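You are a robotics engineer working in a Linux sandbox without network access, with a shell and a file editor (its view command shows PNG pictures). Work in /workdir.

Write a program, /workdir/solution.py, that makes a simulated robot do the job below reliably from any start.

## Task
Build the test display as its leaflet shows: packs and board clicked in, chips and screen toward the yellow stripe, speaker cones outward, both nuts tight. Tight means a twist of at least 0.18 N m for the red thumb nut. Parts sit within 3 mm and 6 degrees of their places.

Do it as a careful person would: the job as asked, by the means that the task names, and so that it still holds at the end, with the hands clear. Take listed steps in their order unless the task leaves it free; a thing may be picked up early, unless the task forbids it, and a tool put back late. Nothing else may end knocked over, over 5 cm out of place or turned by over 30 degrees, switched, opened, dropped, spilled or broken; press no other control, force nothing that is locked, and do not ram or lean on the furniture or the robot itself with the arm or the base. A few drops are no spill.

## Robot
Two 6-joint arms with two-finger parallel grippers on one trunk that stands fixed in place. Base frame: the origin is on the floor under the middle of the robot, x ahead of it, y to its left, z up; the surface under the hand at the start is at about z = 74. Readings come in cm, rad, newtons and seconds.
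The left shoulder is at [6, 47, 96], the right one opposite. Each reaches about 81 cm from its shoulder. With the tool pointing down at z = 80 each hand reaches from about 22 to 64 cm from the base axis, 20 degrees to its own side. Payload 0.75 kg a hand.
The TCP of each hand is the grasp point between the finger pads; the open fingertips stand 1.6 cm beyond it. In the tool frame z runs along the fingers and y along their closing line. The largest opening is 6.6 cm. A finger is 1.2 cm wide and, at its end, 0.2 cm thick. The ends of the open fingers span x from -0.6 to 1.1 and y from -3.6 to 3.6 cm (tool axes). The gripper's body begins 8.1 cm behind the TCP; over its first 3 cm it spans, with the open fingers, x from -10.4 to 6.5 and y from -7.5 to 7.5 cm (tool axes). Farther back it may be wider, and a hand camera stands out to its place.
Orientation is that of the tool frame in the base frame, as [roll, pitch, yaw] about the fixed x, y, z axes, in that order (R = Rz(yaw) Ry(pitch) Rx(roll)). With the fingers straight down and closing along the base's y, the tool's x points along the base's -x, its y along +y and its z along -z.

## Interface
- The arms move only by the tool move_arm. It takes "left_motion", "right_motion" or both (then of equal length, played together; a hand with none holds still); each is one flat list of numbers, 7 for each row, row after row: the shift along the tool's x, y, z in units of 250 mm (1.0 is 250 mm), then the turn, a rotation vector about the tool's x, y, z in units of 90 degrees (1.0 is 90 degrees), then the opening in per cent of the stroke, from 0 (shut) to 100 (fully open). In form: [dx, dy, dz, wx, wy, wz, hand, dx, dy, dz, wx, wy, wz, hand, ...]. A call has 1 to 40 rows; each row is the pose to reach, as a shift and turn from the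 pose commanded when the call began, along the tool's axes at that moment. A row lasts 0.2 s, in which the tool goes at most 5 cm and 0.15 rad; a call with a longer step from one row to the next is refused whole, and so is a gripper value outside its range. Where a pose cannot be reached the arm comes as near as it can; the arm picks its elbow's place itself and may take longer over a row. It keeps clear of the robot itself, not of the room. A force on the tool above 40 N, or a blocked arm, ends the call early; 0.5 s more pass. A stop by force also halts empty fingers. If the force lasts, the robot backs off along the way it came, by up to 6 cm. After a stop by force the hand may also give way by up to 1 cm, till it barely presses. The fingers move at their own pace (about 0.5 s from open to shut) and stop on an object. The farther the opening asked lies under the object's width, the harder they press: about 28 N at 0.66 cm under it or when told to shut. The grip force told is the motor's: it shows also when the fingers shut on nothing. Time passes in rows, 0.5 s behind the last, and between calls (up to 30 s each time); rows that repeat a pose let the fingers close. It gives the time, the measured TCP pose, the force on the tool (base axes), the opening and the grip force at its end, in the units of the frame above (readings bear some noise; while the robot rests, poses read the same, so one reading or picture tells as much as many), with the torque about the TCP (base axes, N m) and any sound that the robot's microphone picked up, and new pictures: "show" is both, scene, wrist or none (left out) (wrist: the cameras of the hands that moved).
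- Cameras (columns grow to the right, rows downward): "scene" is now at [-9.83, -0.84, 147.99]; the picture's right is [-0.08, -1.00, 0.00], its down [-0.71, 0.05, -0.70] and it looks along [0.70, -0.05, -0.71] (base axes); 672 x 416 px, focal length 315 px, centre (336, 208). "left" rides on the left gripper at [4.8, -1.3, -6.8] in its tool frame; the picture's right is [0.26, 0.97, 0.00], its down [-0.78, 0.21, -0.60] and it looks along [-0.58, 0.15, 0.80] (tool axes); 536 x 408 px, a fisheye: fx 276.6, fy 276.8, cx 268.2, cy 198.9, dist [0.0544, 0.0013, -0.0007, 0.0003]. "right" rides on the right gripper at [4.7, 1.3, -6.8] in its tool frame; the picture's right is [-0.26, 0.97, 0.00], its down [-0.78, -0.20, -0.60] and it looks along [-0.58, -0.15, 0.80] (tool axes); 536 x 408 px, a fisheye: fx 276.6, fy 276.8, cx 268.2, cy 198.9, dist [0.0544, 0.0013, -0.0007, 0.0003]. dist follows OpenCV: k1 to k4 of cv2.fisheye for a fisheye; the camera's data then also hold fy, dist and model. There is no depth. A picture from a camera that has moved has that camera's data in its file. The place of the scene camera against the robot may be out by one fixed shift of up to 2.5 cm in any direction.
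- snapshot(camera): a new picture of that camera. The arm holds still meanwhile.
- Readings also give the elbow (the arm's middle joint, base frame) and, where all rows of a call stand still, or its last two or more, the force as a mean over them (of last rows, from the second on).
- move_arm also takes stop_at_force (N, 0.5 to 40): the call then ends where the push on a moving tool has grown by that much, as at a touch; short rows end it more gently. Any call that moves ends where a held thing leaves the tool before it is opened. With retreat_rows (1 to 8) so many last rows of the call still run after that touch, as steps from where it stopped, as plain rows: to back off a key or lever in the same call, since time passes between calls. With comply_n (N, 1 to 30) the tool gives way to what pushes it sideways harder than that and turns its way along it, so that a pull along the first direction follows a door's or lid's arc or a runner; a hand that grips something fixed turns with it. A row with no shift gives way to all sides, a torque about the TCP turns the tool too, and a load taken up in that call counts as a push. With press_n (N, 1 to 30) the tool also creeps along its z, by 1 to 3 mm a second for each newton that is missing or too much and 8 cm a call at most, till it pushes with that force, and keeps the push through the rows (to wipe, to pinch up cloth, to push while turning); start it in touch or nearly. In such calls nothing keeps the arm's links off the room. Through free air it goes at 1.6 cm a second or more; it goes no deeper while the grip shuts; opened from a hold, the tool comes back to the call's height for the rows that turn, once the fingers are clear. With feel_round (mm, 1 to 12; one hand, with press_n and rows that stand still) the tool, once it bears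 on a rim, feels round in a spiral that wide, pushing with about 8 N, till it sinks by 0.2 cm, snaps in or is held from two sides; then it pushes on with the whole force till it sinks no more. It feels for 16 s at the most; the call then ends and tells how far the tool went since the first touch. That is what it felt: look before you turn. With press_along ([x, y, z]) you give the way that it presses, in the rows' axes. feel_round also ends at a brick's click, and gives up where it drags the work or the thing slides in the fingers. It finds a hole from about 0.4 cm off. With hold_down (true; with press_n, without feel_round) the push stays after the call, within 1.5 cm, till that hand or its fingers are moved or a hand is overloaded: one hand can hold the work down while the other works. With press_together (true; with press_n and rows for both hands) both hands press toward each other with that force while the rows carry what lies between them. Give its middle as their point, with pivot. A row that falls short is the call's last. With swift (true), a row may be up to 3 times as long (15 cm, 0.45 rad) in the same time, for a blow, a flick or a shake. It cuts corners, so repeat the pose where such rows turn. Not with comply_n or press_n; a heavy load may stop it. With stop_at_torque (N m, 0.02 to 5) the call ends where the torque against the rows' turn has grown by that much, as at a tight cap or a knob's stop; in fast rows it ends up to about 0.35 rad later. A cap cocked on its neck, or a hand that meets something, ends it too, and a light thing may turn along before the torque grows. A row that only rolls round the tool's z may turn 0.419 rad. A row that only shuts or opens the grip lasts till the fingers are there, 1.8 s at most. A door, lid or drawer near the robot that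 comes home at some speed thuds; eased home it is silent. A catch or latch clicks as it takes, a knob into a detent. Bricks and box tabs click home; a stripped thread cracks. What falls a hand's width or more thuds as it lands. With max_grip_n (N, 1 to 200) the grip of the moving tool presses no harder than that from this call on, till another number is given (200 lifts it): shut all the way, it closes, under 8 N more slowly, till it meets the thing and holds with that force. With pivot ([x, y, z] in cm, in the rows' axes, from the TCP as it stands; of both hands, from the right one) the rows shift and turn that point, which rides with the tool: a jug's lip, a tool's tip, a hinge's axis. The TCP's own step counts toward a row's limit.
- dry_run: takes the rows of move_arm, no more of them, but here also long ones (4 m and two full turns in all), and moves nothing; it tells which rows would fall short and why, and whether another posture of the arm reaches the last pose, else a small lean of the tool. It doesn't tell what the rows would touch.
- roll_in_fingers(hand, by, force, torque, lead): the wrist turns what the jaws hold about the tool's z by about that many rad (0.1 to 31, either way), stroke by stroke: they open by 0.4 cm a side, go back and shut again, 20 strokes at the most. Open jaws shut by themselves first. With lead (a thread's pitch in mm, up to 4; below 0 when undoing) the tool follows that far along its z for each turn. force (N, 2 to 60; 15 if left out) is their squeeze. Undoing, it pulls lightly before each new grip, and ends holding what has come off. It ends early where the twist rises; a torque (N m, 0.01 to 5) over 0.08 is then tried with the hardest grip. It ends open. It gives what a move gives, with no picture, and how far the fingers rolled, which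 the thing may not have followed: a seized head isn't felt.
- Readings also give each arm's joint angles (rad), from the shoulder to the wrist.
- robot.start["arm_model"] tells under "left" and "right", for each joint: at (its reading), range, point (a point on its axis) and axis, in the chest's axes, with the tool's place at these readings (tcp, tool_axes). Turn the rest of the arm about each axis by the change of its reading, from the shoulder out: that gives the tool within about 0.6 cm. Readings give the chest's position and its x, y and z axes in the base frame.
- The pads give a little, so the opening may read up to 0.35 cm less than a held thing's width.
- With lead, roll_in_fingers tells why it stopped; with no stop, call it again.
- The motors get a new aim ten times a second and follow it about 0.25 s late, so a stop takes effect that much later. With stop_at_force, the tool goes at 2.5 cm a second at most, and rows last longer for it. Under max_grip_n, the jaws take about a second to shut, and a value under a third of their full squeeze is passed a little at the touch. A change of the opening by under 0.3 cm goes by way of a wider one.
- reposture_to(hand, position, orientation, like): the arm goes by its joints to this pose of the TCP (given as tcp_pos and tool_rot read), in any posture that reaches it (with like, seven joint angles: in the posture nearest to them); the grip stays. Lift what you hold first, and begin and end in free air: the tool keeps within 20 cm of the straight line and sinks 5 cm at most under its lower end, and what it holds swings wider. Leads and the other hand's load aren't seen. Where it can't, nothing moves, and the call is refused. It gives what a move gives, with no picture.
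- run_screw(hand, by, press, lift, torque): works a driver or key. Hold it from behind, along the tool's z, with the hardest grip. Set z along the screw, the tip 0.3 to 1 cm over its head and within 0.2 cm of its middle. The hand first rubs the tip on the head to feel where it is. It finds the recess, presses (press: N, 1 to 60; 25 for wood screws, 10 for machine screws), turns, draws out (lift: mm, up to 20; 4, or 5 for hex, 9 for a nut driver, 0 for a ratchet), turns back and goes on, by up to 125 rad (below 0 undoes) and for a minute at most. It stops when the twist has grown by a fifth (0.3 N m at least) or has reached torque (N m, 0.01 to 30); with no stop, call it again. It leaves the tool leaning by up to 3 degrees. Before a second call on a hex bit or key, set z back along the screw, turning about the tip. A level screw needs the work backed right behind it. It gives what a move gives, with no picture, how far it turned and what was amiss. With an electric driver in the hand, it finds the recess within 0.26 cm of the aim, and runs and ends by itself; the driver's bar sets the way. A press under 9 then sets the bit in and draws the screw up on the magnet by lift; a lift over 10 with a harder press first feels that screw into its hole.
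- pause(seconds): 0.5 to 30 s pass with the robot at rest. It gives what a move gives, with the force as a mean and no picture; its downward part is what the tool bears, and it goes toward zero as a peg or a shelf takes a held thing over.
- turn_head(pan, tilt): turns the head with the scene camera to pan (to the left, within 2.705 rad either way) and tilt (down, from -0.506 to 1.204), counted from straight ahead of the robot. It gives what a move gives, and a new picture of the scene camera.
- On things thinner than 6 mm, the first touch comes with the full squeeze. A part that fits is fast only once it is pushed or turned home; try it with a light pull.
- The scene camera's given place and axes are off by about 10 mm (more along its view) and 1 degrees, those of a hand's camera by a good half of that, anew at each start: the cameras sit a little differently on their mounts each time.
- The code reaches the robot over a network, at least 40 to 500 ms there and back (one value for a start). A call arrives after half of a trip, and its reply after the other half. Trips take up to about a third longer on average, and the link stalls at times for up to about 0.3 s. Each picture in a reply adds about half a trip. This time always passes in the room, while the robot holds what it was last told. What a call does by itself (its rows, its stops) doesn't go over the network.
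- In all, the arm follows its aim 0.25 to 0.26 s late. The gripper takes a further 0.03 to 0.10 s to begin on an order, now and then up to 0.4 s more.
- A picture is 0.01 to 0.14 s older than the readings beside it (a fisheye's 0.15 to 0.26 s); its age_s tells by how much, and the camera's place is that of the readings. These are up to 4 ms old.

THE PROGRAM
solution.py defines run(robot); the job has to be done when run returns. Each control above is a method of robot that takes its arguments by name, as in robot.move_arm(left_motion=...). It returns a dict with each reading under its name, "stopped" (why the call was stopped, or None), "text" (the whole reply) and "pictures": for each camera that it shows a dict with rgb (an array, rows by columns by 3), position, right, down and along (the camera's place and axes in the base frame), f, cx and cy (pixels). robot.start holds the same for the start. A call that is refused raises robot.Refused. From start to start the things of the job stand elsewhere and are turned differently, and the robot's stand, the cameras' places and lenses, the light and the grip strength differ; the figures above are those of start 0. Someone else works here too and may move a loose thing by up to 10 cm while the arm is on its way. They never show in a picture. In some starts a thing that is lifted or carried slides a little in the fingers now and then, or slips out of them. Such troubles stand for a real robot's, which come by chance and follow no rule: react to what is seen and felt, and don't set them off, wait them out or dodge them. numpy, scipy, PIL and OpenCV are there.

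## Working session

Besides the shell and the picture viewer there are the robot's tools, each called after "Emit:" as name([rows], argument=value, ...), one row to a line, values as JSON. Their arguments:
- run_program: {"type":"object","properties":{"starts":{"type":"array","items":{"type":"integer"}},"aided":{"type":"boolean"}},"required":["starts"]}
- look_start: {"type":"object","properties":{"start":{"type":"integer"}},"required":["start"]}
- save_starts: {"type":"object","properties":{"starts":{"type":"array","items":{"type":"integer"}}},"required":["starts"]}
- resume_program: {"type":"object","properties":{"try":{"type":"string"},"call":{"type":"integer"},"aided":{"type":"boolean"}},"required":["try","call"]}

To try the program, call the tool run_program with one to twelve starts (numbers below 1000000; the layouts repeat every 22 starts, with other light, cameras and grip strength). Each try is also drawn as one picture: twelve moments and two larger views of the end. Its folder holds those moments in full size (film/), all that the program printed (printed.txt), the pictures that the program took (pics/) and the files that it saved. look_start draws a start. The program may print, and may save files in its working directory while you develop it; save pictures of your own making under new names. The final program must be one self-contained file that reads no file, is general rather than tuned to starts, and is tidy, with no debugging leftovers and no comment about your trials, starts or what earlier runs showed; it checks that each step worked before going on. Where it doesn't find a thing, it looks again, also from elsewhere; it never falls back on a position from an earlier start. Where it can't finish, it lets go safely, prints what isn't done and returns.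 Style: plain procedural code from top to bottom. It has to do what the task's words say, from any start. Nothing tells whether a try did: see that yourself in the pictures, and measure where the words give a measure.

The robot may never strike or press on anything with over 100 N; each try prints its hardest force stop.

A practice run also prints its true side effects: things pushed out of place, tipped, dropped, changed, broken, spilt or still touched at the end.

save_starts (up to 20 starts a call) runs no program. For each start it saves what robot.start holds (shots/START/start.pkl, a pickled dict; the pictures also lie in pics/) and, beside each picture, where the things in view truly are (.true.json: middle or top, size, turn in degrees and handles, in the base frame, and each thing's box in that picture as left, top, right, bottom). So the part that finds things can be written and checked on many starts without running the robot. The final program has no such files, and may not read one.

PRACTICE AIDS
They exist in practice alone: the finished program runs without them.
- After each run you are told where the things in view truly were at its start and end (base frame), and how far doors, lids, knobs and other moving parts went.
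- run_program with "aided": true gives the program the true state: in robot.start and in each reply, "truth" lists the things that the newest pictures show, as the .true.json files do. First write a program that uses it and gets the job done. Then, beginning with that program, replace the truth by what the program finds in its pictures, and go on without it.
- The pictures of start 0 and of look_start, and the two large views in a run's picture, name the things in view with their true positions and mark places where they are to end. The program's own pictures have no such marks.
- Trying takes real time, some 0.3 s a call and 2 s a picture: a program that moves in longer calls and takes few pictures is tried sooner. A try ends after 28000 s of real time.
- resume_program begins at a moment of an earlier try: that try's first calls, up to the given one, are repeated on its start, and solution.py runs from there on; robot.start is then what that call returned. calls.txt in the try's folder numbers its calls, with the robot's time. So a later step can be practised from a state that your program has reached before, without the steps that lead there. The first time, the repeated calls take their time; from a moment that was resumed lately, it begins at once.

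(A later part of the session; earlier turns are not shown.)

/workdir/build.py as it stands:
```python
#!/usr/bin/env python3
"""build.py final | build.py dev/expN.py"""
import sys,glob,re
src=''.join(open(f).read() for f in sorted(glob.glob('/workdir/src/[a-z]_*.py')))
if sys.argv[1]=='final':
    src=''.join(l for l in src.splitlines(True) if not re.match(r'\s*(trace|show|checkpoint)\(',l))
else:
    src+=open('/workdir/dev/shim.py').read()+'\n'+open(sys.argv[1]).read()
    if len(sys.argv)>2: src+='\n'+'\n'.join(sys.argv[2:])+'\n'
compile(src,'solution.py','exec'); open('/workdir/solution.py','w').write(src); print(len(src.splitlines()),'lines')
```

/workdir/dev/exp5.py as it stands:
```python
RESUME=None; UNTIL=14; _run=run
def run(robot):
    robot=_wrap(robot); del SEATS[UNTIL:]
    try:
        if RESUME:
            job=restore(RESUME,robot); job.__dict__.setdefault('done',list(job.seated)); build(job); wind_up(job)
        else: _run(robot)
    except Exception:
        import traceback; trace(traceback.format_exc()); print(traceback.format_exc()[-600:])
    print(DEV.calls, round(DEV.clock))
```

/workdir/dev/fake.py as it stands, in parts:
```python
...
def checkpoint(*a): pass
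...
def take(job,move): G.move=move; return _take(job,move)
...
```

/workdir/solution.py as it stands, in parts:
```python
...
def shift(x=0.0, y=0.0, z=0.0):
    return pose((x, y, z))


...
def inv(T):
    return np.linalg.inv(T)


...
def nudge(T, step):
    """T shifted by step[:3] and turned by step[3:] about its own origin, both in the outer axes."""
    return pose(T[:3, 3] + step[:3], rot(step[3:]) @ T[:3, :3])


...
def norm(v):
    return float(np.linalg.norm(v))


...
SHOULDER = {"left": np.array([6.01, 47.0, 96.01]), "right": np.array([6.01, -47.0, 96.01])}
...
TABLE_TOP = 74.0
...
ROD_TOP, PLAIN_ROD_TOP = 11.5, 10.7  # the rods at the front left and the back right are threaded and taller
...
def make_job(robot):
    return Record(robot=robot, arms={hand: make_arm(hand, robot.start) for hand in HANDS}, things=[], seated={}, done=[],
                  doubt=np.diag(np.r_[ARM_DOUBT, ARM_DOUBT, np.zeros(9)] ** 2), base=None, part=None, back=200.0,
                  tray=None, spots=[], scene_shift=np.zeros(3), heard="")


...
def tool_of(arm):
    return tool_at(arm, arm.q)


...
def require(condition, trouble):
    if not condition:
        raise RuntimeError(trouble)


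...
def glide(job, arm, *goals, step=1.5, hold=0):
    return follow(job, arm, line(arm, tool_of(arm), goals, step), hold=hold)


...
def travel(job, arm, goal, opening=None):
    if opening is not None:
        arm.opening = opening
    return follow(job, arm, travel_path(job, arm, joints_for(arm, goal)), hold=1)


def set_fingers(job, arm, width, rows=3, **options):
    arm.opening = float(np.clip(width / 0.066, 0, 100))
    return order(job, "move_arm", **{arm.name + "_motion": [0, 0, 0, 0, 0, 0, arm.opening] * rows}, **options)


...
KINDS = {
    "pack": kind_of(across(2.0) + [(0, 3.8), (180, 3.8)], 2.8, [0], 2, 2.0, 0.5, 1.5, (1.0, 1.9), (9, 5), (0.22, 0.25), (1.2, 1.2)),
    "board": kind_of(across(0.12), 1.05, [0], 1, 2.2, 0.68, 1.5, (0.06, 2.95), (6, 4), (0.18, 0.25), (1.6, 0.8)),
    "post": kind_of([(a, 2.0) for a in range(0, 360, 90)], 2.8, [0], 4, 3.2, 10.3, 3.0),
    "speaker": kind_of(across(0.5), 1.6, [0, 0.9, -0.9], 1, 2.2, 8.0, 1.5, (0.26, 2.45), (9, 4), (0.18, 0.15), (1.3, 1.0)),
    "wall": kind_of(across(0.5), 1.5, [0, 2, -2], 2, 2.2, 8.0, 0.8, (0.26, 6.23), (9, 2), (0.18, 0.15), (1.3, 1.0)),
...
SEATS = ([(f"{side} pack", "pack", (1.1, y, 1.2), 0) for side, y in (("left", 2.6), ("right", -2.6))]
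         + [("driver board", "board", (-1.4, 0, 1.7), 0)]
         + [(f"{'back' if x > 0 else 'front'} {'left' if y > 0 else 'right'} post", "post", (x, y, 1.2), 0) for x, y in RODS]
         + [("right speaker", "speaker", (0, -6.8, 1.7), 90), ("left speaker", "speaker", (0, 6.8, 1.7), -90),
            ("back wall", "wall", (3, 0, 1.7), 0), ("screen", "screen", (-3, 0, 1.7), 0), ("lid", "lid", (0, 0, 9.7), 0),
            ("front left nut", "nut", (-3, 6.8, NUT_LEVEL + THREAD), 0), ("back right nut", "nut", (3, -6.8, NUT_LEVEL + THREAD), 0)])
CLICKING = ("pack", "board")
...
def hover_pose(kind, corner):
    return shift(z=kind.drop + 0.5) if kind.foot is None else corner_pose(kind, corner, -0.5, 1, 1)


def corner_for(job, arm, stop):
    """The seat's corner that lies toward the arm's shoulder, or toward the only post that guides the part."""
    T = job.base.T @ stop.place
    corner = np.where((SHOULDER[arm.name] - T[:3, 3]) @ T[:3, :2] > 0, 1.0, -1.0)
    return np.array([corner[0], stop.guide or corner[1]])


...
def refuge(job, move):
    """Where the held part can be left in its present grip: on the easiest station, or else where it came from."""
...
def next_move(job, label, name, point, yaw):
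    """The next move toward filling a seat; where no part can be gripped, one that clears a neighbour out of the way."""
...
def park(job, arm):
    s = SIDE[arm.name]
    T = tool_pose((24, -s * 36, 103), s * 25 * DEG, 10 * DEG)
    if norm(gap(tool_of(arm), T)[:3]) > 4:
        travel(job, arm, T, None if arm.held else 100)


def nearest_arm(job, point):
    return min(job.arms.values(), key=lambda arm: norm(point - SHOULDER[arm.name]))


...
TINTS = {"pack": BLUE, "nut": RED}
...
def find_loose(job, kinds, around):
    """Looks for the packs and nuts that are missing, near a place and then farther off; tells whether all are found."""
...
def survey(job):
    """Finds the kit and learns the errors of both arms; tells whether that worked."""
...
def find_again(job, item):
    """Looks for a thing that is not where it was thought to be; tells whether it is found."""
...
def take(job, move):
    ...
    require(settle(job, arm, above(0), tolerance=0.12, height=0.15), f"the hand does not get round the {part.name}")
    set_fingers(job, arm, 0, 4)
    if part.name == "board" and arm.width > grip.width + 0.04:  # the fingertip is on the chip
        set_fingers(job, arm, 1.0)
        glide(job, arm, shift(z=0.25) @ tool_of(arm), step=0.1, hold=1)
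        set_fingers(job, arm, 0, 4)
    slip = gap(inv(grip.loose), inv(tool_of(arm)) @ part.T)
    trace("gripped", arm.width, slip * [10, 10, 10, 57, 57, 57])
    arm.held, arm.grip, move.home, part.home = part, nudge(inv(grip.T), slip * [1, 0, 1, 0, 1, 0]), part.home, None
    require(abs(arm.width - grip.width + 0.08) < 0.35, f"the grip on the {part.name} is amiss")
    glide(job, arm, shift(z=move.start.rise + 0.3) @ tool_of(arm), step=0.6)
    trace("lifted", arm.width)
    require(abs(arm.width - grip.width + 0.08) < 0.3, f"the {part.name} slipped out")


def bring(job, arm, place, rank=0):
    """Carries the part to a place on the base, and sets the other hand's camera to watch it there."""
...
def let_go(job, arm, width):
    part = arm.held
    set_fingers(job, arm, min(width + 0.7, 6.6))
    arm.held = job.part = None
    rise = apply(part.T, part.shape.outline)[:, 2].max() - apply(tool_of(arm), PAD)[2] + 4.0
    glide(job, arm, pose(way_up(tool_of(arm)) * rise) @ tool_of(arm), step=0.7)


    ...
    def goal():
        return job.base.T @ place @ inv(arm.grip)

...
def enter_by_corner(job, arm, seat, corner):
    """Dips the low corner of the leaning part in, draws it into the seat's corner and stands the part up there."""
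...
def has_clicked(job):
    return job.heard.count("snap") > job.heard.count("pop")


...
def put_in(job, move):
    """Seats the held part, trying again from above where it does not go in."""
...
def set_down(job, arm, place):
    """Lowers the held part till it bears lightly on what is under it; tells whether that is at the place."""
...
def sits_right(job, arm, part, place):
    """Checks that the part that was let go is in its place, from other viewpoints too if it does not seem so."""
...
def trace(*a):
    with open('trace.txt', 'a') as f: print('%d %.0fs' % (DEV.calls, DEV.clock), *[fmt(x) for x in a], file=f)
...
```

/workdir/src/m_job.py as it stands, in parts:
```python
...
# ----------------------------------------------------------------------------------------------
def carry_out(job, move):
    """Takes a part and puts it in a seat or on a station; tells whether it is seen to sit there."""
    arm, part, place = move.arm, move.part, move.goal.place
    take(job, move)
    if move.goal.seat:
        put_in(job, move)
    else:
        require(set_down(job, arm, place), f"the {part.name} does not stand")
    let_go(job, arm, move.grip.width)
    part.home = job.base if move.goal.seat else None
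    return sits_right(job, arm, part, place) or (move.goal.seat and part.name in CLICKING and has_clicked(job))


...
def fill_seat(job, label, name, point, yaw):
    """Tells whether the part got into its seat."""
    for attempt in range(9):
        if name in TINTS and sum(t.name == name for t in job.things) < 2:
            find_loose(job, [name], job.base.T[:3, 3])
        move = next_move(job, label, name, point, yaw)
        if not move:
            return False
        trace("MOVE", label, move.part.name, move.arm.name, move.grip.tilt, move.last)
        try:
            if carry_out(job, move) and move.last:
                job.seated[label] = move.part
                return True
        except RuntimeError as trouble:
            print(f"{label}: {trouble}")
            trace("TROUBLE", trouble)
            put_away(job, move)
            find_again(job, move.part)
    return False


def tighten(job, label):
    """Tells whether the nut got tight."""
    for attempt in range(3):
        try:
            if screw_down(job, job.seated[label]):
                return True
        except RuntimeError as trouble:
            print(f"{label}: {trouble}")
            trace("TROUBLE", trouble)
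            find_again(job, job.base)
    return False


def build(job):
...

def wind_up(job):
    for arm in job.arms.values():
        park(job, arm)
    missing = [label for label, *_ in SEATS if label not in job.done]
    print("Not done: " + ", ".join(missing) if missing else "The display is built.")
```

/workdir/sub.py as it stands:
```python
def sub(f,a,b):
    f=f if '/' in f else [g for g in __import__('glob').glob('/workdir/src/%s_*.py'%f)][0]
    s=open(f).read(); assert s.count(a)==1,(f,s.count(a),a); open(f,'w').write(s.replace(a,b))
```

```bash
cd /workdir && awk '/^#(479|480|481|482|483|487|566|567|568|569|570|571|572|573|574) /{p=1} /^#(484|488|575) /{p=0} p' runs/016_start33/log.txt | grep -v "elbow\|joint\|chest\|head" | cut -c1-220 | head -150
```

```text
#479 move_arm {} rows=[3]
clock: 1075.6
left_tcp_pos: [32.92, 3.23, 86.78]
left_tool_rot: [3.103, 0.012, -1.711]
left_ft_force: [-3.0, 5.1, 1.6]
left_torque: [-0.09, -0.19, -0.03]
left_gripper_width: 3.65
left_grip_force: 0.0
right_tcp_pos: [23.08, -35.65, 104.23]
right_tool_rot: [-3.124, 0.208, -2.663]
right_ft_force: [-0.5, 0.1, 0.4]
right_torque: [0.0, -0.02, -0.02]
right_gripper_width: 6.59
right_grip_force: 0.1
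#480 move_arm {'max_grip_n': 200} rows=[5]
clock: 1077.4
left_tcp_pos: [32.77, 3.16, 86.74]
left_tool_rot: [3.103, 0.012, -1.721]
left_ft_force: [-2.6, 4.3, 3.2]
left_mean force: [-3.06, 5.22, 3.65]
left_torque: [-0.21, 0.07, -0.02]
left_gripper_width: 2.37
left_grip_force: 32.9
right_tcp_pos: [23.08, -35.65, 104.23]
right_tool_rot: [-3.124, 0.208, -2.663]
right_ft_force: [-0.1, -0.1, 0.9]
right_mean force: [0.07, 0.1, -0.08]
right_torque: [-0.02, 0.0, 0.01]
right_gripper_width: 6.59
right_grip_force: 0.0
#481 move_arm {} rows=[2]
clock: 1078.3
left_tcp_pos: [32.75, 3.12, 86.74]
left_tool_rot: [3.099, 0.007, -1.771]
left_ft_force: [7.4, -12.0, -4.3]
left_torque: [0.22, 0.01, 0.0]
left_gripper_width: 2.34
left_grip_force: 32.9
right_tcp_pos: [23.08, -35.65, 104.23]
right_tool_rot: [-3.124, 0.208, -2.663]
right_ft_force: [0.3, 0.3, -0.2]
right_torque: [0.0, 0.0, 0.01]
right_gripper_width: 6.59
right_grip_force: 0.0
#482 move_arm {} rows=[2]
clock: 1079.3
left_tcp_pos: [32.76, 3.13, 86.75]
left_tool_rot: [3.098, 0.004, -1.819]
left_ft_force: [0.2, -1.7, -7.6]
left_torque: [-0.18, -0.14, 0.1]
left_gripper_width: 2.3
left_grip_force: 33.3
right_tcp_pos: [23.08, -35.65, 104.23]
right_tool_rot: [-3.124, 0.208, -2.663]
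right_ft_force: [0.6, 0.3, -0.4]
right_torque: [-0.04, 0.0, 0.0]
right_gripper_width: 6.59
right_grip_force: 0.0
#483 move_arm {} rows=[2]
clock: 1080.3
left_tcp_pos: [32.77, 3.14, 86.75]
left_tool_rot: [3.096, -0.002, -1.876]
left_ft_force: [2.1, -4.0, -2.7]
left_torque: [0.2, 0.07, 0.23]
left_gripper_width: 2.3
left_grip_force: 33.0
right_tcp_pos: [23.08, -35.65, 104.23]
right_tool_rot: [-3.124, 0.208, -2.663]
right_ft_force: [0.2, -0.1, -0.3]
right_torque: [-0.03, 0.0, 0.0]
right_gripper_width: 6.59
right_grip_force: 0.0
#487 move_arm {} rows=[2]
clock: 1084.2
left_tcp_pos: [32.77, 3.12, 86.76]
left_tool_rot: [3.098, -0.011, -2.117]
left_ft_force: [-5.7, 6.2, 1.6]
left_torque: [-0.16, 0.1, 0.45]
left_gripper_width: 2.3
left_grip_force: 33.2
right_tcp_pos: [23.08, -35.65, 104.23]
right_tool_rot: [-3.124, 0.208, -2.663]
right_ft_force: [-0.1, 0.1, 0.0]
right_torque: [0.02, -0.01, 0.02]
right_gripper_width: 6.59
right_grip_force: 0.0
#566 move_arm {} rows=[3]
clock: 1357.7
left_tcp_pos: [22.48, 36.44, 103.83]
left_tool_rot: [-3.121, 0.141, 2.697]
left_ft_force: [-1.1, -0.4, 0.4]
left_torque: [0.0, -0.03, 0.03]
left_gripper_width: 6.59
left_grip_force: 0.0
right_tcp_pos: [38.3, -10.89, 86.61]
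right_tool_rot: [-3.135, -0.037, 0.15]
right_ft_force: [0.3, 1.1, 4.5]
right_torque: [-0.11, 0.22, -0.02]
right_gripper_width: 3.65
right_grip_force: 0.0
#567 move_arm {'max_grip_n': 200} rows=[5]
clock: 1359.5
left_tcp_pos: [22.48, 36.44, 103.83]
left_tool_rot: [-3.121, 0.141, 2.697]
left_ft_force: [-0.7, -0.3, 0.3]
left_mean force: [-0.07, 0.09, 0.28]
left_torque: [0.03, 0.01, 0.0]
left_gripper_width: 6.59
left_grip_force: 0.0
right_tcp_pos: [38.27, -10.84, 86.57]
right_tool_rot: [-3.136, -0.034, 0.152]
right_ft_force: [-5.2, -5.8, 1.5]
right_mean force: [-3.76, -4.4, 1.89]
right_torque: [0.41, -0.21, 0.0]
right_gripper_width: 2.46
right_grip_force: 33.4
#568 move_arm {} rows=[2]
clock: 1360.5
left_tcp_pos: [22.48, 36.44, 103.83]
left_tool_rot: [-3.121, 0.141, 2.697]
left_ft_force: [-0.4, 0.4, -0.7]
left_torque: [-0.02, 0.0, 0.01]
left_gripper_width: 6.59
left_grip_force: 0.1
right_tcp_pos: [38.28, -10.84, 86.58]
right_tool_rot: [-3.134, -0.033, 0.12]
right_ft_force: [2.2, 0.7, -5.2]
right_torque: [-0.23, 0.03, 0.27]
right_gripper_width: 2.46
right_grip_force: 32.8
#569 move_arm {} rows=[2]
clock: 1361.4
left_tcp_pos: [22.48, 36.44, 103.83]
left_tool_rot: [-3.121, 0.141, 2.697]
left_ft_force: [-0.7, -0.1, 0.3]
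left_torque: [-0.02, -0.01, -0.02]
left_gripper_width: 6.59
left_grip_force: 0.1
right_tcp_pos: [38.27, -10.84, 86.58]
right_tool_rot: [-3.133, -0.033, 0.056]
right_ft_force: [-3.9, -6.8, -5.5]
right_torque: [0.29, -0.09, 0.24]
right_gripper_width: 2.46
right_grip_force: 33.1
#570 move_arm {} rows=[2]
clock: 1362.4
left_tcp_pos: [22.48, 36.44, 103.83]
left_tool_rot: [-3.121, 0.141, 2.697]
left_ft_force: [0.5, -0.2, 0.8]
left_torque: [0.01, -0.02, 0.0]
```

```bash
cd /workdir && cp -r src src_bak_0500 && cat > /tmp/e1.py <<'EOF'
from sub import sub
sub('k', '''    arm.held, arm.grip, move.home, part.home = part, nudge(inv(grip.T), slip * [1, 0, 1, 0, 1, 0]), part.home, None
    require(abs(arm.width - grip.width + 0.08) < 0.35, f"the grip on the {part.name} is amiss")
''', '''    require(abs(arm.width - grip.width + 0.08) < 0.35, f"the grip on the {part.name} is amiss")
    arm.held, arm.grip, move.home, part.home = part, nudge(inv(grip.T), slip * [1, 0, 1, 0, 1, 0]), part.home, None
''')
sub('i', '''    return min(job.arms.values(), key=lambda arm: norm(point - SHOULDER[arm.name]))''',
 '''    return min((arm for arm in job.arms.values() if not arm.held), key=lambda arm: norm(point - SHOULDER[arm.name]))''')
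s=open('/workdir/src/m_job.py').read()
a=s.index('def carry_out'); b=s.index('def tighten')
s=s[:a]+'''def report(label, trouble):
    print(f"{label}: {trouble}")
    trace("TROUBLE", trouble)


def get_clear(job, move):
    """After trouble: lifts the hand out of the work, with the part if it still has it; tells whether it has."""
    arm, part = move.arm, move.part
    if not (arm.held and arm.width > max(move.grip.width - 0.5, 0.02)):
        arm.held = job.part = None
        set_fingers(job, arm, max(move.grip.width + 0.9, arm.width))
    lowest = part.T[2, 3] if arm.held else tool_of(arm)[2, 3] - 2
    glide(job, arm, shift(z=max(TABLE_TOP + ROD_TOP + 1 - lowest, 1.5)) @ tool_of(arm), step=0.6)
    return bool(arm.held)


def deliver(job, move):
    """Puts the held part in its seat or on its station, after finding the base anew if that fails."""
    for attempt in range(3):
        try:
            if move.goal.seat:
                return put_in(job, move)
            return require(set_down(job, move.arm, move.goal.place), f"the {move.part.name} does not stand")
        except RuntimeError as trouble:
            if attempt == 2 or not get_clear(job, move):
                raise
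            report(move.part.name, trouble)
            park(job, move.arm)
            require(find_again(job, job.base), "the base is lost")


def carry_out(job, move):
    """Takes a part and puts it in a seat or on a station; tells whether it is seen to sit there."""
    arm, part = move.arm, move.part
    take(job, move)
    deliver(job, move)
    let_go(job, arm, move.grip.width)
    part.home = job.base if move.goal.seat else None
    return sits_right(job, arm, part, move.goal.place) or (move.goal.seat and part.name in CLICKING and has_clicked(job))


def put_away(job, move):
    """Leaves the held part on a station, or else where it came from."""
    arm, part, kind, stop = move.arm, move.part, KINDS[move.part.name], refuge(job, move)
    try:
        if stop is move.start and move.home and kind.foot is not None:
            seat, corner = stop.place @ shift(z=(0.8 - kind.drop) * (move.home is not job.base)), corner_for(job, arm, stop)
            bring(job, arm, seat @ hover_pose(kind, corner))
            any(enter_by_corner(job, arm, seat, corner) for attempt in range(3))
        else:
            set_down(job, arm, stop.place)
    except RuntimeError as trouble:
        report(part.name, trouble)
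        T = job.base.T @ stop.place @ inv(arm.grip)
        travel(job, arm, shift(z=stop.rise) @ T)
        glide(job, arm, T, step=0.4)
    let_go(job, arm, move.grip.width)
    part.T, part.home = job.base.T @ stop.place, move.home if stop is move.start else None


def fill_seat(job, label, name, point, yaw):
    """Tells whether the part got into its seat."""
    for attempt in range(9):
        if name in TINTS and sum(t.name == name for t in job.things) < 2:
            find_loose(job, [name], job.base.T[:3, 3])
        move = next_move(job, label, name, point, yaw)
        if not move:
            return False
        trace("MOVE", label, move.part.name, move.arm.name, move.grip.tilt, move.last)
        try:
            if carry_out(job, move) and move.last:
                job.seated[label] = move.part
                return True
        except RuntimeError as trouble:
            report(label, trouble)
            if get_clear(job, move):
                put_away(job, move)
            find_again(job, move.part)
    return False


'''+s[b:]
s=s.replace('''            print(f"{label}: {trouble}")
            trace("TROUBLE", trouble)
            find_again(job, job.base)''','''            report(label, trouble)
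            find_again(job, job.base)''')
a=s.index('def run(robot)')
s=s[:a]+'''def wind_up(job):
    """Takes the hands away and tells what is not done."""
    for arm in job.arms.values():
        try:
            park(job, arm)
        except (RuntimeError, job.robot.Refused) as trouble:
            report("parking", trouble)
    missing = [label for label, *_ in SEATS if label not in job.done]
    print("Not done: " + ", ".join(missing) if missing else "The display is built.")


def run(robot):
    job = make_job(robot)
    try:
        require(survey(job), "the kit was not found")
        checkpoint(job, "surveyed")
        build(job)
    except (RuntimeError, robot.Refused) as trouble:
        report("Giving up", trouble)
    wind_up(job)
'''
open('/workdir/src/m_job.py','w').write(s)
EOF
python3 -c "import sys; sys.path.insert(0,'/workdir'); exec(open('/tmp/e1.py').read())" && python3 build.py dev/exp5.py && tail -12 solution.py && timeout 280 python3 dev/fake.py 5 2>&1 | tail -8
```

```text
2119 lines
    return T

RESUME=None; UNTIL=14; _run=run
def run(robot):
    robot=_wrap(robot); del SEATS[UNTIL:]
    try:
        if RESUME:
            job=restore(RESUME,robot); job.__dict__.setdefault('done',list(job.seated)); build(job); wind_up(job)
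        else: _run(robot)
    except Exception:
        import traceback; trace(traceback.format_exc()); print(traceback.format_exc()[-600:])
    print(DEV.calls, round(DEV.clock))
5 12 calls 242 pics 84 sim 701 cpu 13 {'hand': (1.75, 'pack', ['travel', 'bring', 'put_in'], ((np.float64(1.75), 'base'), 'right', array([40.96, -2.  , 83.41]), (12, 14))), 'part': (2.0, 'post', ['travel', 'bring', 'put_in'], None)} []
```

Emit:
run_program(starts=[27,28,29,30,31,32,34,37,39,40,42])

```text
start 27: the program ran to its end; ended at 1250 s after 556 calls; force stops 0; side effects: none; picture: runs/017_start27/film.png
truly, at the start (base frame, cm): screen panel middle [33.3, 22.6, 78.6], turned -93.0 degrees; back wall middle [54.3, 21.6, 78.6], turned -93.0 degrees; display lid middle [56.1, 1.2, 76.7], turned -82.0 degrees; slotted post middle [48.3, -14.7, 78.8], turned -83.0 degrees; slotted post middle [49.2, -21.7, 78.8], turned -83.0 degrees; slotted post middle [53.8, -14.0, 78.8], turned -83.0 degrees; slotted post middle [54.7, -21.0, 78.8], turned -83.0 degrees; speaker plate middle [47.8, 26.0, 78.6], turned -93.0 degrees; speaker plate middle [47.4, 17.8, 78.6], turned -93.0 degrees; driver board middle [40.0, 22.3, 77.9], turned -93.0 degrees; battery pack middle [40.9, -15.6, 77.9], turned -83.0 degrees; red thumb nut middle [34.0, -16.5, 75.3], turned 97.0 degrees; battery pack middle [45.8, -22.7, 77.9], turned 104.0 degrees; red thumb nut middle [41.8, -23.8, 75.7], turned -152.0 degrees; post board middle [43.8, -18.8, 75.2], turned -83.0 degrees; display base middle [40.5, 0.5, 79.8], turned -90.0 degrees
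truly, at the end (base frame, cm): screen panel middle [37.5, 0.5, 79.8], turned -90.0 degrees; display lid middle [40.5, 0.6, 85.0], turned -90.0 degrees; slotted post middle [37.5, -6.3, 79.5], turned 1.0 degrees; slotted post middle [43.5, -6.3, 79.5], turned -1.0 degrees; slotted post middle [37.5, 7.3, 79.5], turned -90.0 degrees; speaker plate middle [40.4, -5.9, 79.8], turned 0.0 degrees; red thumb nut middle [37.5, 7.3, 84.9], turned -175.0 degrees; red thumb nut middle [41.8, -23.8, 75.7], turned -152.0 degrees; clean filter middle [36.0, 39.7, 77.1], turned 90.0 degrees; hood nut middle [43.5, 54.2, 88.9], turned -90.0 degrees; filter hood middle [43.5, 54.2, 84.0], turned 90.0 degrees; clogged filter middle [43.5, 54.2, 82.9], turned 90.0 degrees; fume extractor middle [43.5, 54.2, 81.8], turned -90.0 degrees; panel rack middle [43.6, 22.1, 74.8], turned -93.0 degrees; post board middle [43.8, -18.8, 75.2], turned -83.0 degrees; red scrap tray middle [50.5, 39.2, 75.8], turned -90.0 degrees
nut: the nut does not stand
nut: the nut does not stand
front left nut: the nut does not stand
Not done: back right nut
556 1250

start 28: the program ran to its end; ended at 1575 s after 690 calls; force stops 0; side effects: none; picture: runs/017_start28/film.png
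truly, at the start (base frame, cm): screen panel middle [29.7, 28.2, 78.6], turned -91.0 degrees; back wall middle [50.7, 28.0, 78.6], turned -91.0 degrees; display lid middle [54.4, 5.3, 76.7], turned -70.0 degrees; slotted post middle [54.5, -11.3, 78.8], turned -89.0 degrees; slotted post middle [54.6, -18.3, 78.8], turned -89.0 degrees; slotted post middle [60.0, -11.2, 78.8], turned -89.0 degrees; slotted post middle [60.1, -18.2, 78.8], turned -89.0 degrees; speaker plate middle [44.1, 32.1, 78.6], turned -91.0 degrees; speaker plate middle [44.0, 23.9, 78.6], turned -91.0 degrees; driver board middle [36.4, 28.1, 77.9], turned -91.0 degrees; battery pack middle [50.8, -13.7, 77.9], turned -101.0 degrees; red thumb nut middle [40.0, -11.4, 75.3], turned 91.0 degrees; battery pack middle [47.1, -18.5, 77.9], turned -89.0 degrees; red thumb nut middle [42.4, -17.0, 75.3], turned -167.0 degrees; panel rack middle [40.2, 28.1, 74.8], turned -91.0 degrees; display base middle [40.5, 5.5, 79.8], turned -90.0 degrees
truly, at the end (base frame, cm): screen panel middle [37.5, 5.4, 79.8], turned -90.0 degrees; display lid middle [40.5, 5.5, 85.0], turned -90.0 degrees; slotted post middle [37.5, 12.3, 79.5], turned -90.0 degrees; slotted post middle [37.5, -1.4, 79.5], turned 0.0 degrees; red thumb nut middle [43.5, -1.4, 84.9], turned -144.0 degrees; red thumb nut middle [37.5, 12.3, 84.9], turned 87.0 degrees; clean filter middle [36.0, 44.7, 77.1], turned 90.0 degrees; hood nut middle [43.5, 59.2, 88.9], turned -90.0 degrees; panel rack middle [40.1, 28.1, 74.8], turned -91.0 degrees; filter hood middle [43.5, 59.2, 84.0], turned 90.0 degrees; clogged filter middle [43.5, 59.2, 82.9], turned 90.0 degrees; red scrap tray middle [50.5, 44.2, 75.8], turned -90.0 degrees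; fume extractor middle [43.5, 59.2, 81.8], turned -90.0 degrees
The display is built.
690 1575

start 29: the program ran to its end; ended at 1659 s after 730 calls; force stops 0; side effects: none; picture: runs/017_start29/film.png
truly, at the start (base frame, cm): screen panel middle [33.0, 20.6, 78.6], turned -85.0 degrees; back wall middle [54.0, 22.4, 78.6], turned -85.0 degrees; display lid middle [53.9, -1.7, 76.7], turned -101.0 degrees; slotted post middle [44.3, -16.1, 78.8], turned -86.0 degrees; slotted post middle [44.8, -23.1, 78.8], turned -86.0 degrees; slotted post middle [49.8, -15.8, 78.8], turned -86.0 degrees; slotted post middle [50.2, -22.7, 78.8], turned -86.0 degrees; speaker plate middle [47.0, 25.9, 78.6], turned -85.0 degrees; speaker plate middle [47.7, 17.7, 78.6], turned -85.0 degrees; driver board middle [39.7, 21.2, 77.9], turned -85.0 degrees; battery pack middle [40.4, -21.6, 77.9], turned -87.0 degrees; red thumb nut middle [29.2, -19.5, 75.3], turned 7.0 degrees; battery pack middle [32.1, -24.9, 75.6], turned 128.0 degrees; red thumb nut middle [34.4, -16.2, 75.4], turned 161.0 degrees; post board middle [39.5, -20.0, 75.2], turned -86.0 degrees; display base middle [40.5, 0.5, 79.8], turned -90.0 degrees
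truly, at the end (base frame, cm): screen panel middle [37.4, 0.4, 79.8], turned -92.0 degrees; display lid middle [40.4, 0.4, 85.0], turned -92.0 degrees; slotted post middle [37.1, -6.4, 79.5], turned -2.0 degrees; slotted post middle [37.6, 7.3, 79.5], turned -92.0 degrees; red thumb nut middle [37.6, 7.2, 84.9], turned 80.0 degrees; red thumb nut middle [43.1, -6.5, 84.9], turned -92.0 degrees; clean filter middle [36.0, 39.7, 77.1], turned 90.0 degrees; hood nut middle [43.5, 54.2, 88.9], turned -90.0 degrees; filter hood middle [43.5, 54.2, 84.0], turned 90.0 degrees; clogged filter middle [43.5, 54.2, 82.9], turned 90.0 degrees; post board middle [39.2, -20.1, 75.2], turned -87.0 degrees; fume extractor middle [43.5, 54.2, 81.8], turned -90.0 degrees; panel rack middle [43.4, 21.5, 74.8], turned -85.0 degrees; red scrap tray middle [50.5, 39.2, 75.8], turned -90.0 degrees
nut: the nut does not stand
nut: the nut does not stand
front left nut: the nut does not stand
back right nut: the nut slipped out
The display is built.
730 1659

start 30: the program ran to its end; ended at 1616 s after 735 calls; force stops 1, the hardest at 40 N; side effects: none; picture: runs/017_start30/film.png
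truly, at the start (base frame, cm): screen panel middle [30.6, 19.0, 78.6], turned -90.0 degrees; back wall middle [51.6, 18.9, 78.6], turned -90.0 degrees; display lid middle [53.2, 0.1, 76.7], turned -77.0 degrees; slotted post middle [53.2, -15.1, 78.8], turned -91.0 degrees; slotted post middle [53.0, -22.1, 78.8], turned -91.0 degrees; slotted post middle [58.7, -15.3, 78.8], turned -91.0 degrees; slotted post middle [58.5, -22.3, 78.8], turned -91.0 degrees; speaker plate middle [45.0, 23.0, 78.6], turned -90.0 degrees; speaker plate middle [45.0, 14.8, 78.6], turned -90.0 degrees; driver board middle [37.4, 19.0, 77.9], turned -90.0 degrees; battery pack middle [48.8, -13.5, 77.9], turned 69.0 degrees; red thumb nut middle [46.8, -19.0, 75.6], turned -60.0 degrees; battery pack middle [42.4, -16.1, 77.9], turned -89.0 degrees; red thumb nut middle [38.5, -21.8, 75.3], turned 89.0 degrees; post board middle [48.1, -18.5, 75.2], turned -91.0 degrees; panel rack middle [41.1, 18.9, 74.8], turned -90.0 degrees
truly, at the end (base frame, cm): screen panel middle [37.5, 0.5, 79.8], turned -90.0 degrees; display lid middle [40.5, 0.6, 85.0], turned -90.0 degrees; slotted post middle [37.5, -6.3, 79.5], turned 0.0 degrees; slotted post middle [37.5, 7.3, 79.5], turned 1.0 degrees; red thumb nut middle [43.5, -6.3, 84.9], turned -178.0 degrees; red thumb nut middle [37.5, 7.3, 84.9], turned -44.0 degrees; clean filter middle [36.0, 39.7, 77.1], turned 90.0 degrees; hood nut middle [43.5, 54.2, 88.9], turned -90.0 degrees; filter hood middle [43.5, 54.2, 84.0], turned 90.0 degrees; clogged filter middle [43.5, 54.2, 82.9], turned 90.0 degrees; panel rack middle [40.9, 19.2, 74.8], turned -90.0 degrees; fume extractor middle [43.5, 54.2, 81.8], turned -90.0 degrees; red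 scrap tray middle [50.5, 39.2, 75.8], turned -90.0 degrees; post board middle [47.9, -18.7, 75.2], turned -92.0 degrees
nut: the nut does not stand
nut: the nut does not stand
front left nut: the nut does not stand
nut: the nut does not stand
front left nut: the right arm was stopped: stopped in row 7 (right hand): the force on the tool passed its limit at 40 N (the readings are from after the stop) (hand on the other arm); the commanded pose is now the measured one
The display is built.
735 1616

start 31: the program ran to its end; ended at 1393 s after 611 calls; force stops 0; side effects: none; picture: runs/017_start31/film.png
truly, at the start (base frame, cm): screen panel middle [32.2, 17.7, 78.6], turned -89.0 degrees; back wall middle [53.2, 18.0, 78.6], turned -89.0 degrees; display lid middle [50.8, -4.0, 76.7], turned -78.0 degrees; slotted post middle [43.9, -20.5, 78.8], turned -95.0 degrees; slotted post middle [43.3, -27.5, 78.8], turned -95.0 degrees; slotted post middle [49.4, -21.0, 78.8], turned -95.0 degrees; slotted post middle [48.8, -28.0, 78.8], turned -95.0 degrees; speaker plate middle [46.5, 22.0, 78.6], turned -89.0 degrees; speaker plate middle [46.6, 13.8, 78.6], turned -89.0 degrees; driver board middle [38.9, 17.8, 77.9], turned -89.0 degrees; battery pack middle [39.4, -19.2, 77.9], turned 72.0 degrees; red thumb nut middle [29.1, -21.5, 75.3], turned 102.0 degrees; battery pack middle [32.0, -17.4, 77.9], turned 166.0 degrees; red thumb nut middle [28.8, -26.3, 75.3], turned 85.0 degrees; post board middle [38.6, -23.6, 75.2], turned -95.0 degrees; display base middle [35.5, -4.5, 79.8], turned -90.0 degrees
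truly, at the end (base frame, cm): screen panel middle [32.5, -4.5, 79.8], turned -91.0 degrees; display lid middle [35.5, -4.6, 85.0], turned -91.0 degrees; slotted post middle [32.6, 2.3, 79.5], turned 0.0 degrees; slotted post middle [32.4, -11.3, 79.5], turned -1.0 degrees; speaker plate middle [35.5, 2.0, 79.8], turned 180.0 degrees; red thumb nut middle [32.5, 2.3, 84.9], turned 78.0 degrees; red thumb nut middle [38.4, -11.4, 84.9], turned -79.0 degrees; hood nut middle [38.5, 49.2, 88.9], turned -90.0 degrees; filter hood middle [38.5, 49.2, 84.0], turned 90.0 degrees; clean filter middle [31.0, 34.7, 77.1], turned 90.0 degrees; clogged filter middle [38.5, 49.2, 82.9], turned 90.0 degrees; fume extractor middle [38.5, 49.2, 81.8], turned -90.0 degrees; post board middle [38.3, -23.7, 75.2], turned -95.0 degrees; red scrap tray middle [45.5, 34.2, 75.8], turned -90.0 degrees; panel rack middle [42.6, 17.9, 74.8], turned -89.0 degrees; display base middle [35.5, -4.5, 79.8], turned -90.0 degrees
The display is built.
611 1393

start 32: the program ran to its end; ended at 1442 s after 644 calls; force stops 0; side effects: none; picture: runs/017_start32/film.png
truly, at the start (base frame, cm): screen panel middle [38.4, 16.4, 78.6], turned -86.0 degrees; back wall middle [59.3, 17.8, 78.6], turned -86.0 degrees; display lid middle [59.2, -5.2, 76.7], turned -85.0 degrees; slotted post middle [56.0, -20.2, 78.8], turned -95.0 degrees; slotted post middle [55.5, -27.2, 78.8], turned -95.0 degrees; slotted post middle [61.5, -20.7, 78.8], turned -95.0 degrees; slotted post middle [61.0, -27.6, 78.8], turned -95.0 degrees; speaker plate middle [52.4, 21.4, 78.6], turned -86.0 degrees; speaker plate middle [53.0, 13.3, 78.6], turned -86.0 degrees; driver board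 middle [45.1, 16.8, 77.9], turned -86.0 degrees; battery pack middle [40.4, -27.5, 77.9], turned 137.0 degrees; red thumb nut middle [43.9, -18.8, 75.3], turned 157.0 degrees; battery pack middle [48.0, -26.7, 77.9], turned -95.0 degrees; red thumb nut middle [52.0, -24.7, 75.3], turned -5.0 degrees; post board middle [50.8, -23.3, 75.2], turned -95.0 degrees; display base middle [45.5, -4.5, 79.8], turned -90.0 degrees
truly, at the end (base frame, cm): screen panel middle [42.3, -4.4, 79.8], turned -91.0 degrees; display lid middle [45.4, -4.6, 85.0], turned -91.0 degrees; slotted post middle [42.5, 2.4, 79.5], turned -1.0 degrees; slotted post middle [42.3, -11.3, 79.5], turned -1.0 degrees; slotted post middle [48.2, -11.4, 79.5], turned -1.0 degrees; red thumb nut middle [42.5, 2.3, 84.9], turned -60.0 degrees; red thumb nut middle [48.2, -11.4, 84.9], turned 25.0 degrees; clean filter middle [41.0, 34.7, 77.1], turned 90.0 degrees; hood nut middle [48.5, 49.2, 88.9], turned -90.0 degrees; filter hood middle [48.5, 49.2, 84.0], turned 90.0 degrees; clogged filter middle [48.5, 49.2, 82.9], turned 90.0 degrees; fume extractor middle [48.5, 49.2, 81.8], turned -90.0 degrees; post board middle [50.7, -23.3, 75.2], turned -95.0 degrees; panel rack middle [48.7, 17.3, 74.8], turned -86.0 degrees; red scrap tray middle [55.5, 34.2, 75.8], turned -90.0 degrees
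The display is built.
644 1442

start 34: the program ran to its end; ended at 1674 s after 678 calls; force stops 0; side effects: none; picture: runs/017_start34/film.png
truly, at the start (base frame, cm): screen panel middle [29.7, 23.9, 78.6], turned -90.0 degrees; back wall middle [50.7, 23.8, 78.6], turned -90.0 degrees; display lid middle [51.1, 4.9, 76.7], turned -91.0 degrees; slotted post middle [46.3, -16.3, 78.8], turned -95.0 degrees; slotted post middle [45.7, -23.3, 78.8], turned -95.0 degrees; slotted post middle [51.8, -16.8, 78.8], turned -95.0 degrees; slotted post middle [51.2, -23.8, 78.8], turned -95.0 degrees; speaker plate middle [44.0, 27.9, 78.6], turned -90.0 degrees; speaker plate middle [44.0, 19.7, 78.6], turned -90.0 degrees; driver board middle [36.4, 23.8, 77.9], turned -90.0 degrees; battery pack middle [38.8, -15.6, 77.9], turned -95.0 degrees; red thumb nut middle [31.9, -15.1, 75.3], turned 85.0 degrees; battery pack middle [31.5, -19.1, 75.6], turned 92.0 degrees; red thumb nut middle [29.4, -26.0, 75.1], turned 50.0 degrees; post board middle [41.0, -19.4, 75.2], turned -95.0 degrees; display base middle [35.5, 0.5, 79.8], turned -90.0 degrees
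truly, at the end (base frame, cm): screen panel middle [32.5, 0.5, 79.8], turned -90.0 degrees; display lid middle [35.5, 0.5, 85.0], turned -91.0 degrees; slotted post middle [32.6, 7.3, 79.5], turned -90.0 degrees; slotted post middle [32.5, -6.3, 79.5], turned 0.0 degrees; speaker plate middle [35.6, 6.9, 79.8], turned 180.0 degrees; speaker plate middle [35.5, -6.0, 79.8], turned 0.0 degrees; red thumb nut middle [32.6, 7.3, 84.9], turned -20.0 degrees; red thumb nut middle [38.5, -6.4, 84.9], turned 110.0 degrees; clean filter middle [31.0, 39.7, 77.1], turned 90.0 degrees; hood nut middle [38.5, 54.2, 88.9], turned -90.0 degrees; filter hood middle [38.5, 54.2, 84.0], turned 90.0 degrees; clogged filter middle [38.5, 54.2, 82.9], turned 90.0 degrees; panel rack middle [40.1, 23.8, 74.8], turned -90.0 degrees; fume extractor middle [38.5, 54.2, 81.8], turned -90.0 degrees; red scrap tray middle [45.5, 39.2, 75.8], turned -90.0 degrees; post board middle [40.9, -19.5, 75.2], turned -95.0 degrees
The display is built.
678 1674

start 37: the program ran to its end; ended at 1808 s after 779 calls; force stops 1, the hardest at 40 N; side effects: none; picture: runs/017_start37/film.png
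truly, at the start (base frame, cm): screen panel middle [29.7, 22.1, 78.6], turned -93.0 degrees; back wall middle [50.7, 21.2, 78.6], turned -93.0 degrees; display lid middle [53.7, -0.4, 76.7], turned -85.0 degrees; slotted post middle [45.5, -16.9, 78.8], turned -87.0 degrees; slotted post middle [45.7, -23.9, 78.8], turned -88.0 degrees; slotted post middle [51.0, -16.8, 78.8], turned -89.0 degrees; slotted post middle [51.2, -23.8, 78.8], turned -89.0 degrees; speaker plate middle [44.2, 25.6, 78.6], turned -93.0 degrees; speaker plate middle [43.9, 17.4, 78.6], turned -93.0 degrees; driver board middle [36.4, 21.8, 77.9], turned -93.0 degrees; battery pack middle [43.3, -19.6, 75.6], turned 36.0 degrees; red thumb nut middle [31.0, -17.1, 75.3], turned 91.0 degrees; battery pack middle [38.2, -24.1, 77.9], turned -89.0 degrees; red thumb nut middle [31.2, -24.1, 75.3], turned 91.0 degrees; display base middle [40.5, 0.5, 79.8], turned -90.0 degrees; post board middle [40.6, -20.4, 75.2], turned -89.0 degrees
truly, at the end (base frame, cm): screen panel middle [37.5, 0.5, 79.8], turned -90.0 degrees; display lid middle [40.5, 0.6, 85.0], turned -90.0 degrees; slotted post middle [37.5, -6.3, 79.5], turned 0.0 degrees; slotted post middle [37.5, 7.3, 79.5], turned -89.0 degrees; red thumb nut middle [37.4, 7.3, 84.9], turned 62.0 degrees; red thumb nut middle [43.5, -6.2, 84.9], turned -70.0 degrees; clean filter middle [36.0, 39.7, 77.1], turned 90.0 degrees; hood nut middle [43.5, 54.2, 88.9], turned -90.0 degrees; filter hood middle [43.5, 54.2, 84.0], turned 90.0 degrees; clogged filter middle [43.5, 54.2, 82.9], turned 90.0 degrees; panel rack middle [40.1, 21.7, 74.8], turned -93.0 degrees; post board middle [40.5, -20.5, 75.2], turned -89.0 degrees; fume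 extractor middle [43.5, 54.2, 81.8], turned -90.0 degrees; red scrap tray middle [50.5, 39.2, 75.8], turned -90.0 degrees
right pack: the right arm was stopped: stopped in row 8 (right hand): the held thing left the tool; the commanded pose is now the measured one
nut: the nut does not stand
front left nut: the right arm was stopped: stopped in row 6 (left hand): the force on the tool passed its limit at 40 N (the readings are from after the stop); the commanded pose is now the measured one
nut: the nut does not stand
nut: the nut does not stand
front left nut: the nut does not stand
nut: the nut does not stand
The display is built.
779 1808

start 39: the program ran to its end; ended at 1433 s after 595 calls; force stops 0; side effects: none; picture: runs/017_start39/film.png
truly, at the start (base frame, cm): screen panel middle [30.7, 10.6, 78.6], turned -93.0 degrees; back wall middle [51.7, 9.6, 78.6], turned -93.0 degrees; display lid middle [51.7, -9.2, 76.7], turned -94.0 degrees; slotted post middle [54.7, -25.0, 78.9], turned -94.0 degrees; slotted post middle [54.2, -32.1, 78.9], turned -90.0 degrees; slotted post middle [59.9, -25.5, 78.8], turned -94.0 degrees; slotted post middle [59.5, -32.5, 78.8], turned -94.0 degrees; speaker plate middle [45.2, 14.0, 78.6], turned -93.0 degrees; speaker plate middle [44.9, 5.8, 78.6], turned -93.0 degrees; driver board middle [37.4, 10.3, 77.9], turned -93.0 degrees; battery pack middle [50.8, -25.7, 77.8], turned -76.0 degrees; red thumb nut middle [39.9, -24.2, 75.3], turned 86.0 degrees; battery pack middle [50.1, -33.6, 77.5], turned 90.0 degrees; red thumb nut middle [40.4, -28.8, 75.3], turned -173.0 degrees; post board middle [49.2, -28.3, 75.2], turned -94.0 degrees; panel rack middle [41.2, 10.1, 74.8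], turned -93.0 degrees
truly, at the end (base frame, cm): screen panel middle [37.3, -9.5, 79.8], turned -90.0 degrees; display lid middle [40.3, -9.6, 85.0], turned -90.0 degrees; slotted post middle [37.3, -2.8, 79.5], turned 0.0 degrees; slotted post middle [43.2, -16.4, 79.5], turned 0.0 degrees; slotted post middle [37.2, -16.4, 79.5], turned -1.0 degrees; speaker plate middle [40.2, -16.0, 79.8], turned 0.0 degrees; red thumb nut middle [37.2, -2.8, 84.9], turned 56.0 degrees; red thumb nut middle [43.2, -16.4, 84.9], turned 67.0 degrees; hood nut middle [43.5, 44.2, 88.9], turned -90.0 degrees; filter hood middle [43.5, 44.2, 84.0], turned 90.0 degrees; clogged filter middle [43.5, 44.2, 82.9], turned 90.0 degrees; clean filter middle [36.0, 29.7, 77.1], turned 90.0 degrees; fume extractor middle [43.5, 44.2, 81.8], turned -90.0 degrees; red scrap tray middle [50.5, 29.2, 75.8], turned -90.0 degrees; post board middle [48.8, -28.4, 75.2], turned -94.0 degrees; display base middle [40.2, -9.6, 79.8], turned -90.0 degrees
The display is built.
595 1433

start 40: the program ran to its end; ended at 1534 s after 611 calls; force stops 0; side effects: none; picture: runs/017_start40/film.png
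truly, at the start (base frame, cm): screen panel middle [29.1, 5.4, 78.6], turned -89.0 degrees; back wall middle [50.1, 5.9, 78.6], turned -89.0 degrees; display lid middle [47.1, -15.2, 76.7], turned -93.0 degrees; slotted post middle [42.4, -30.0, 78.8], turned -95.0 degrees; slotted post middle [41.8, -37.0, 78.8], turned -95.0 degrees; slotted post middle [47.9, -30.5, 78.8], turned -95.0 degrees; slotted post middle [47.3, -37.4, 78.8], turned -95.0 degrees; speaker plate middle [43.4, 9.9, 78.6], turned -89.0 degrees; speaker plate middle [43.6, 1.7, 78.6], turned -89.0 degrees; driver board middle [35.9, 5.6, 77.9], turned -89.0 degrees; battery pack middle [30.0, -32.9, 76.4], turned -46.0 degrees; red thumb nut middle [28.0, -28.7, 75.3], turned 85.0 degrees; battery pack middle [31.5, -36.9, 77.9], turned -99.0 degrees; red thumb nut middle [27.2, -35.8, 75.4], turned 85.0 degrees; display base middle [35.5, -14.5, 79.8], turned -90.0 degrees; panel rack middle [39.6, 5.7, 74.8], turned -89.0 degrees
truly, at the end (base frame, cm): screen panel middle [32.3, -14.5, 79.8], turned -91.0 degrees; display lid middle [35.4, -14.7, 85.0], turned -90.0 degrees; slotted post middle [32.2, -21.4, 79.5], turned -91.0 degrees; slotted post middle [38.3, -21.5, 79.5], turned 1.0 degrees; slotted post middle [32.4, -7.8, 79.5], turned -1.0 degrees; slotted post middle [38.4, -7.8, 79.5], turned -1.0 degrees; speaker plate middle [35.3, -21.0, 79.8], turned -1.0 degrees; red thumb nut middle [32.4, -7.8, 84.9], turned 18.0 degrees; red thumb nut middle [38.3, -21.5, 84.9], turned 173.0 degrees; hood nut middle [38.5, 39.2, 88.9], turned -90.0 degrees; filter hood middle [38.5, 39.2, 84.0], turned 90.0 degrees; clogged filter middle [38.5, 39.2, 82.9], turned 90.0 degrees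; clean filter middle [31.0, 24.7, 77.1], turned 90.0 degrees; fume extractor middle [38.5, 39.2, 81.8], turned -90.0 degrees; post board middle [36.8, -33.1, 75.2], turned -96.0 degrees; red scrap tray middle [45.5, 24.2, 75.8], turned -90.0 degrees
The display is built.
611 1534

start 42: the program ran to its end; ended at 1599 s after 639 calls; force stops 0; side effects: none; picture: runs/017_start42/film.png
truly, at the start (base frame, cm): screen panel middle [28.9, 14.1, 78.6], turned -84.0 degrees; back wall middle [49.8, 16.3, 78.6], turned -84.0 degrees; display lid middle [54.2, -5.5, 76.7], turned -90.0 degrees; slotted post middle [44.0, -20.7, 78.8], turned -85.0 degrees; slotted post middle [44.6, -27.6, 78.8], turned -85.0 degrees; slotted post middle [49.5, -20.2, 78.8], turned -85.0 degrees; slotted post middle [50.1, -27.2, 78.8], turned -85.0 degrees; speaker plate middle [42.7, 19.7, 78.6], turned -84.0 degrees; speaker plate middle [43.6, 11.5, 78.6], turned -84.0 degrees; driver board middle [35.6, 14.8, 77.9], turned -84.0 degrees; battery pack middle [30.4, -27.9, 77.9], turned 114.0 degrees; red thumb nut middle [32.8, -22.3, 75.3], turned -7.0 degrees; battery pack middle [37.1, -28.4, 77.9], turned -85.0 degrees; red thumb nut middle [40.5, -25.7, 75.3], turned 93.0 degrees; post board middle [39.3, -24.6, 75.2], turned -85.0 degrees; display base middle [40.5, -4.5, 79.8], turned -90.0 degrees
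truly, at the end (base frame, cm): screen panel middle [37.5, -4.5, 79.8], turned -90.0 degrees; display lid middle [40.5, -4.5, 85.0], turned -90.0 degrees; slotted post middle [37.5, 2.3, 79.5], turned 0.0 degrees; slotted post middle [37.5, -11.3, 79.5], turned 0.0 degrees; red thumb nut middle [37.5, 2.3, 84.9], turned -114.0 degrees; red thumb nut middle [43.5, -11.3, 84.9], turned 177.0 degrees; hood nut middle [43.5, 49.2, 88.9], turned -90.0 degrees; clean filter middle [36.0, 34.7, 77.1], turned 90.0 degrees; filter hood middle [43.5, 49.2, 84.0], turned 90.0 degrees; clogged filter middle [43.5, 49.2, 82.9], turned 90.0 degrees; post board middle [39.3, -24.5, 75.2], turned -85.0 degrees; fume extractor middle [43.5, 49.2, 81.8], turned -90.0 degrees; panel rack middle [39.1, 15.3, 74.8], turned -84.0 degrees; red scrap tray middle [50.5, 34.2, 75.8], turned -90.0 degrees
The display is built.
639 1599
```

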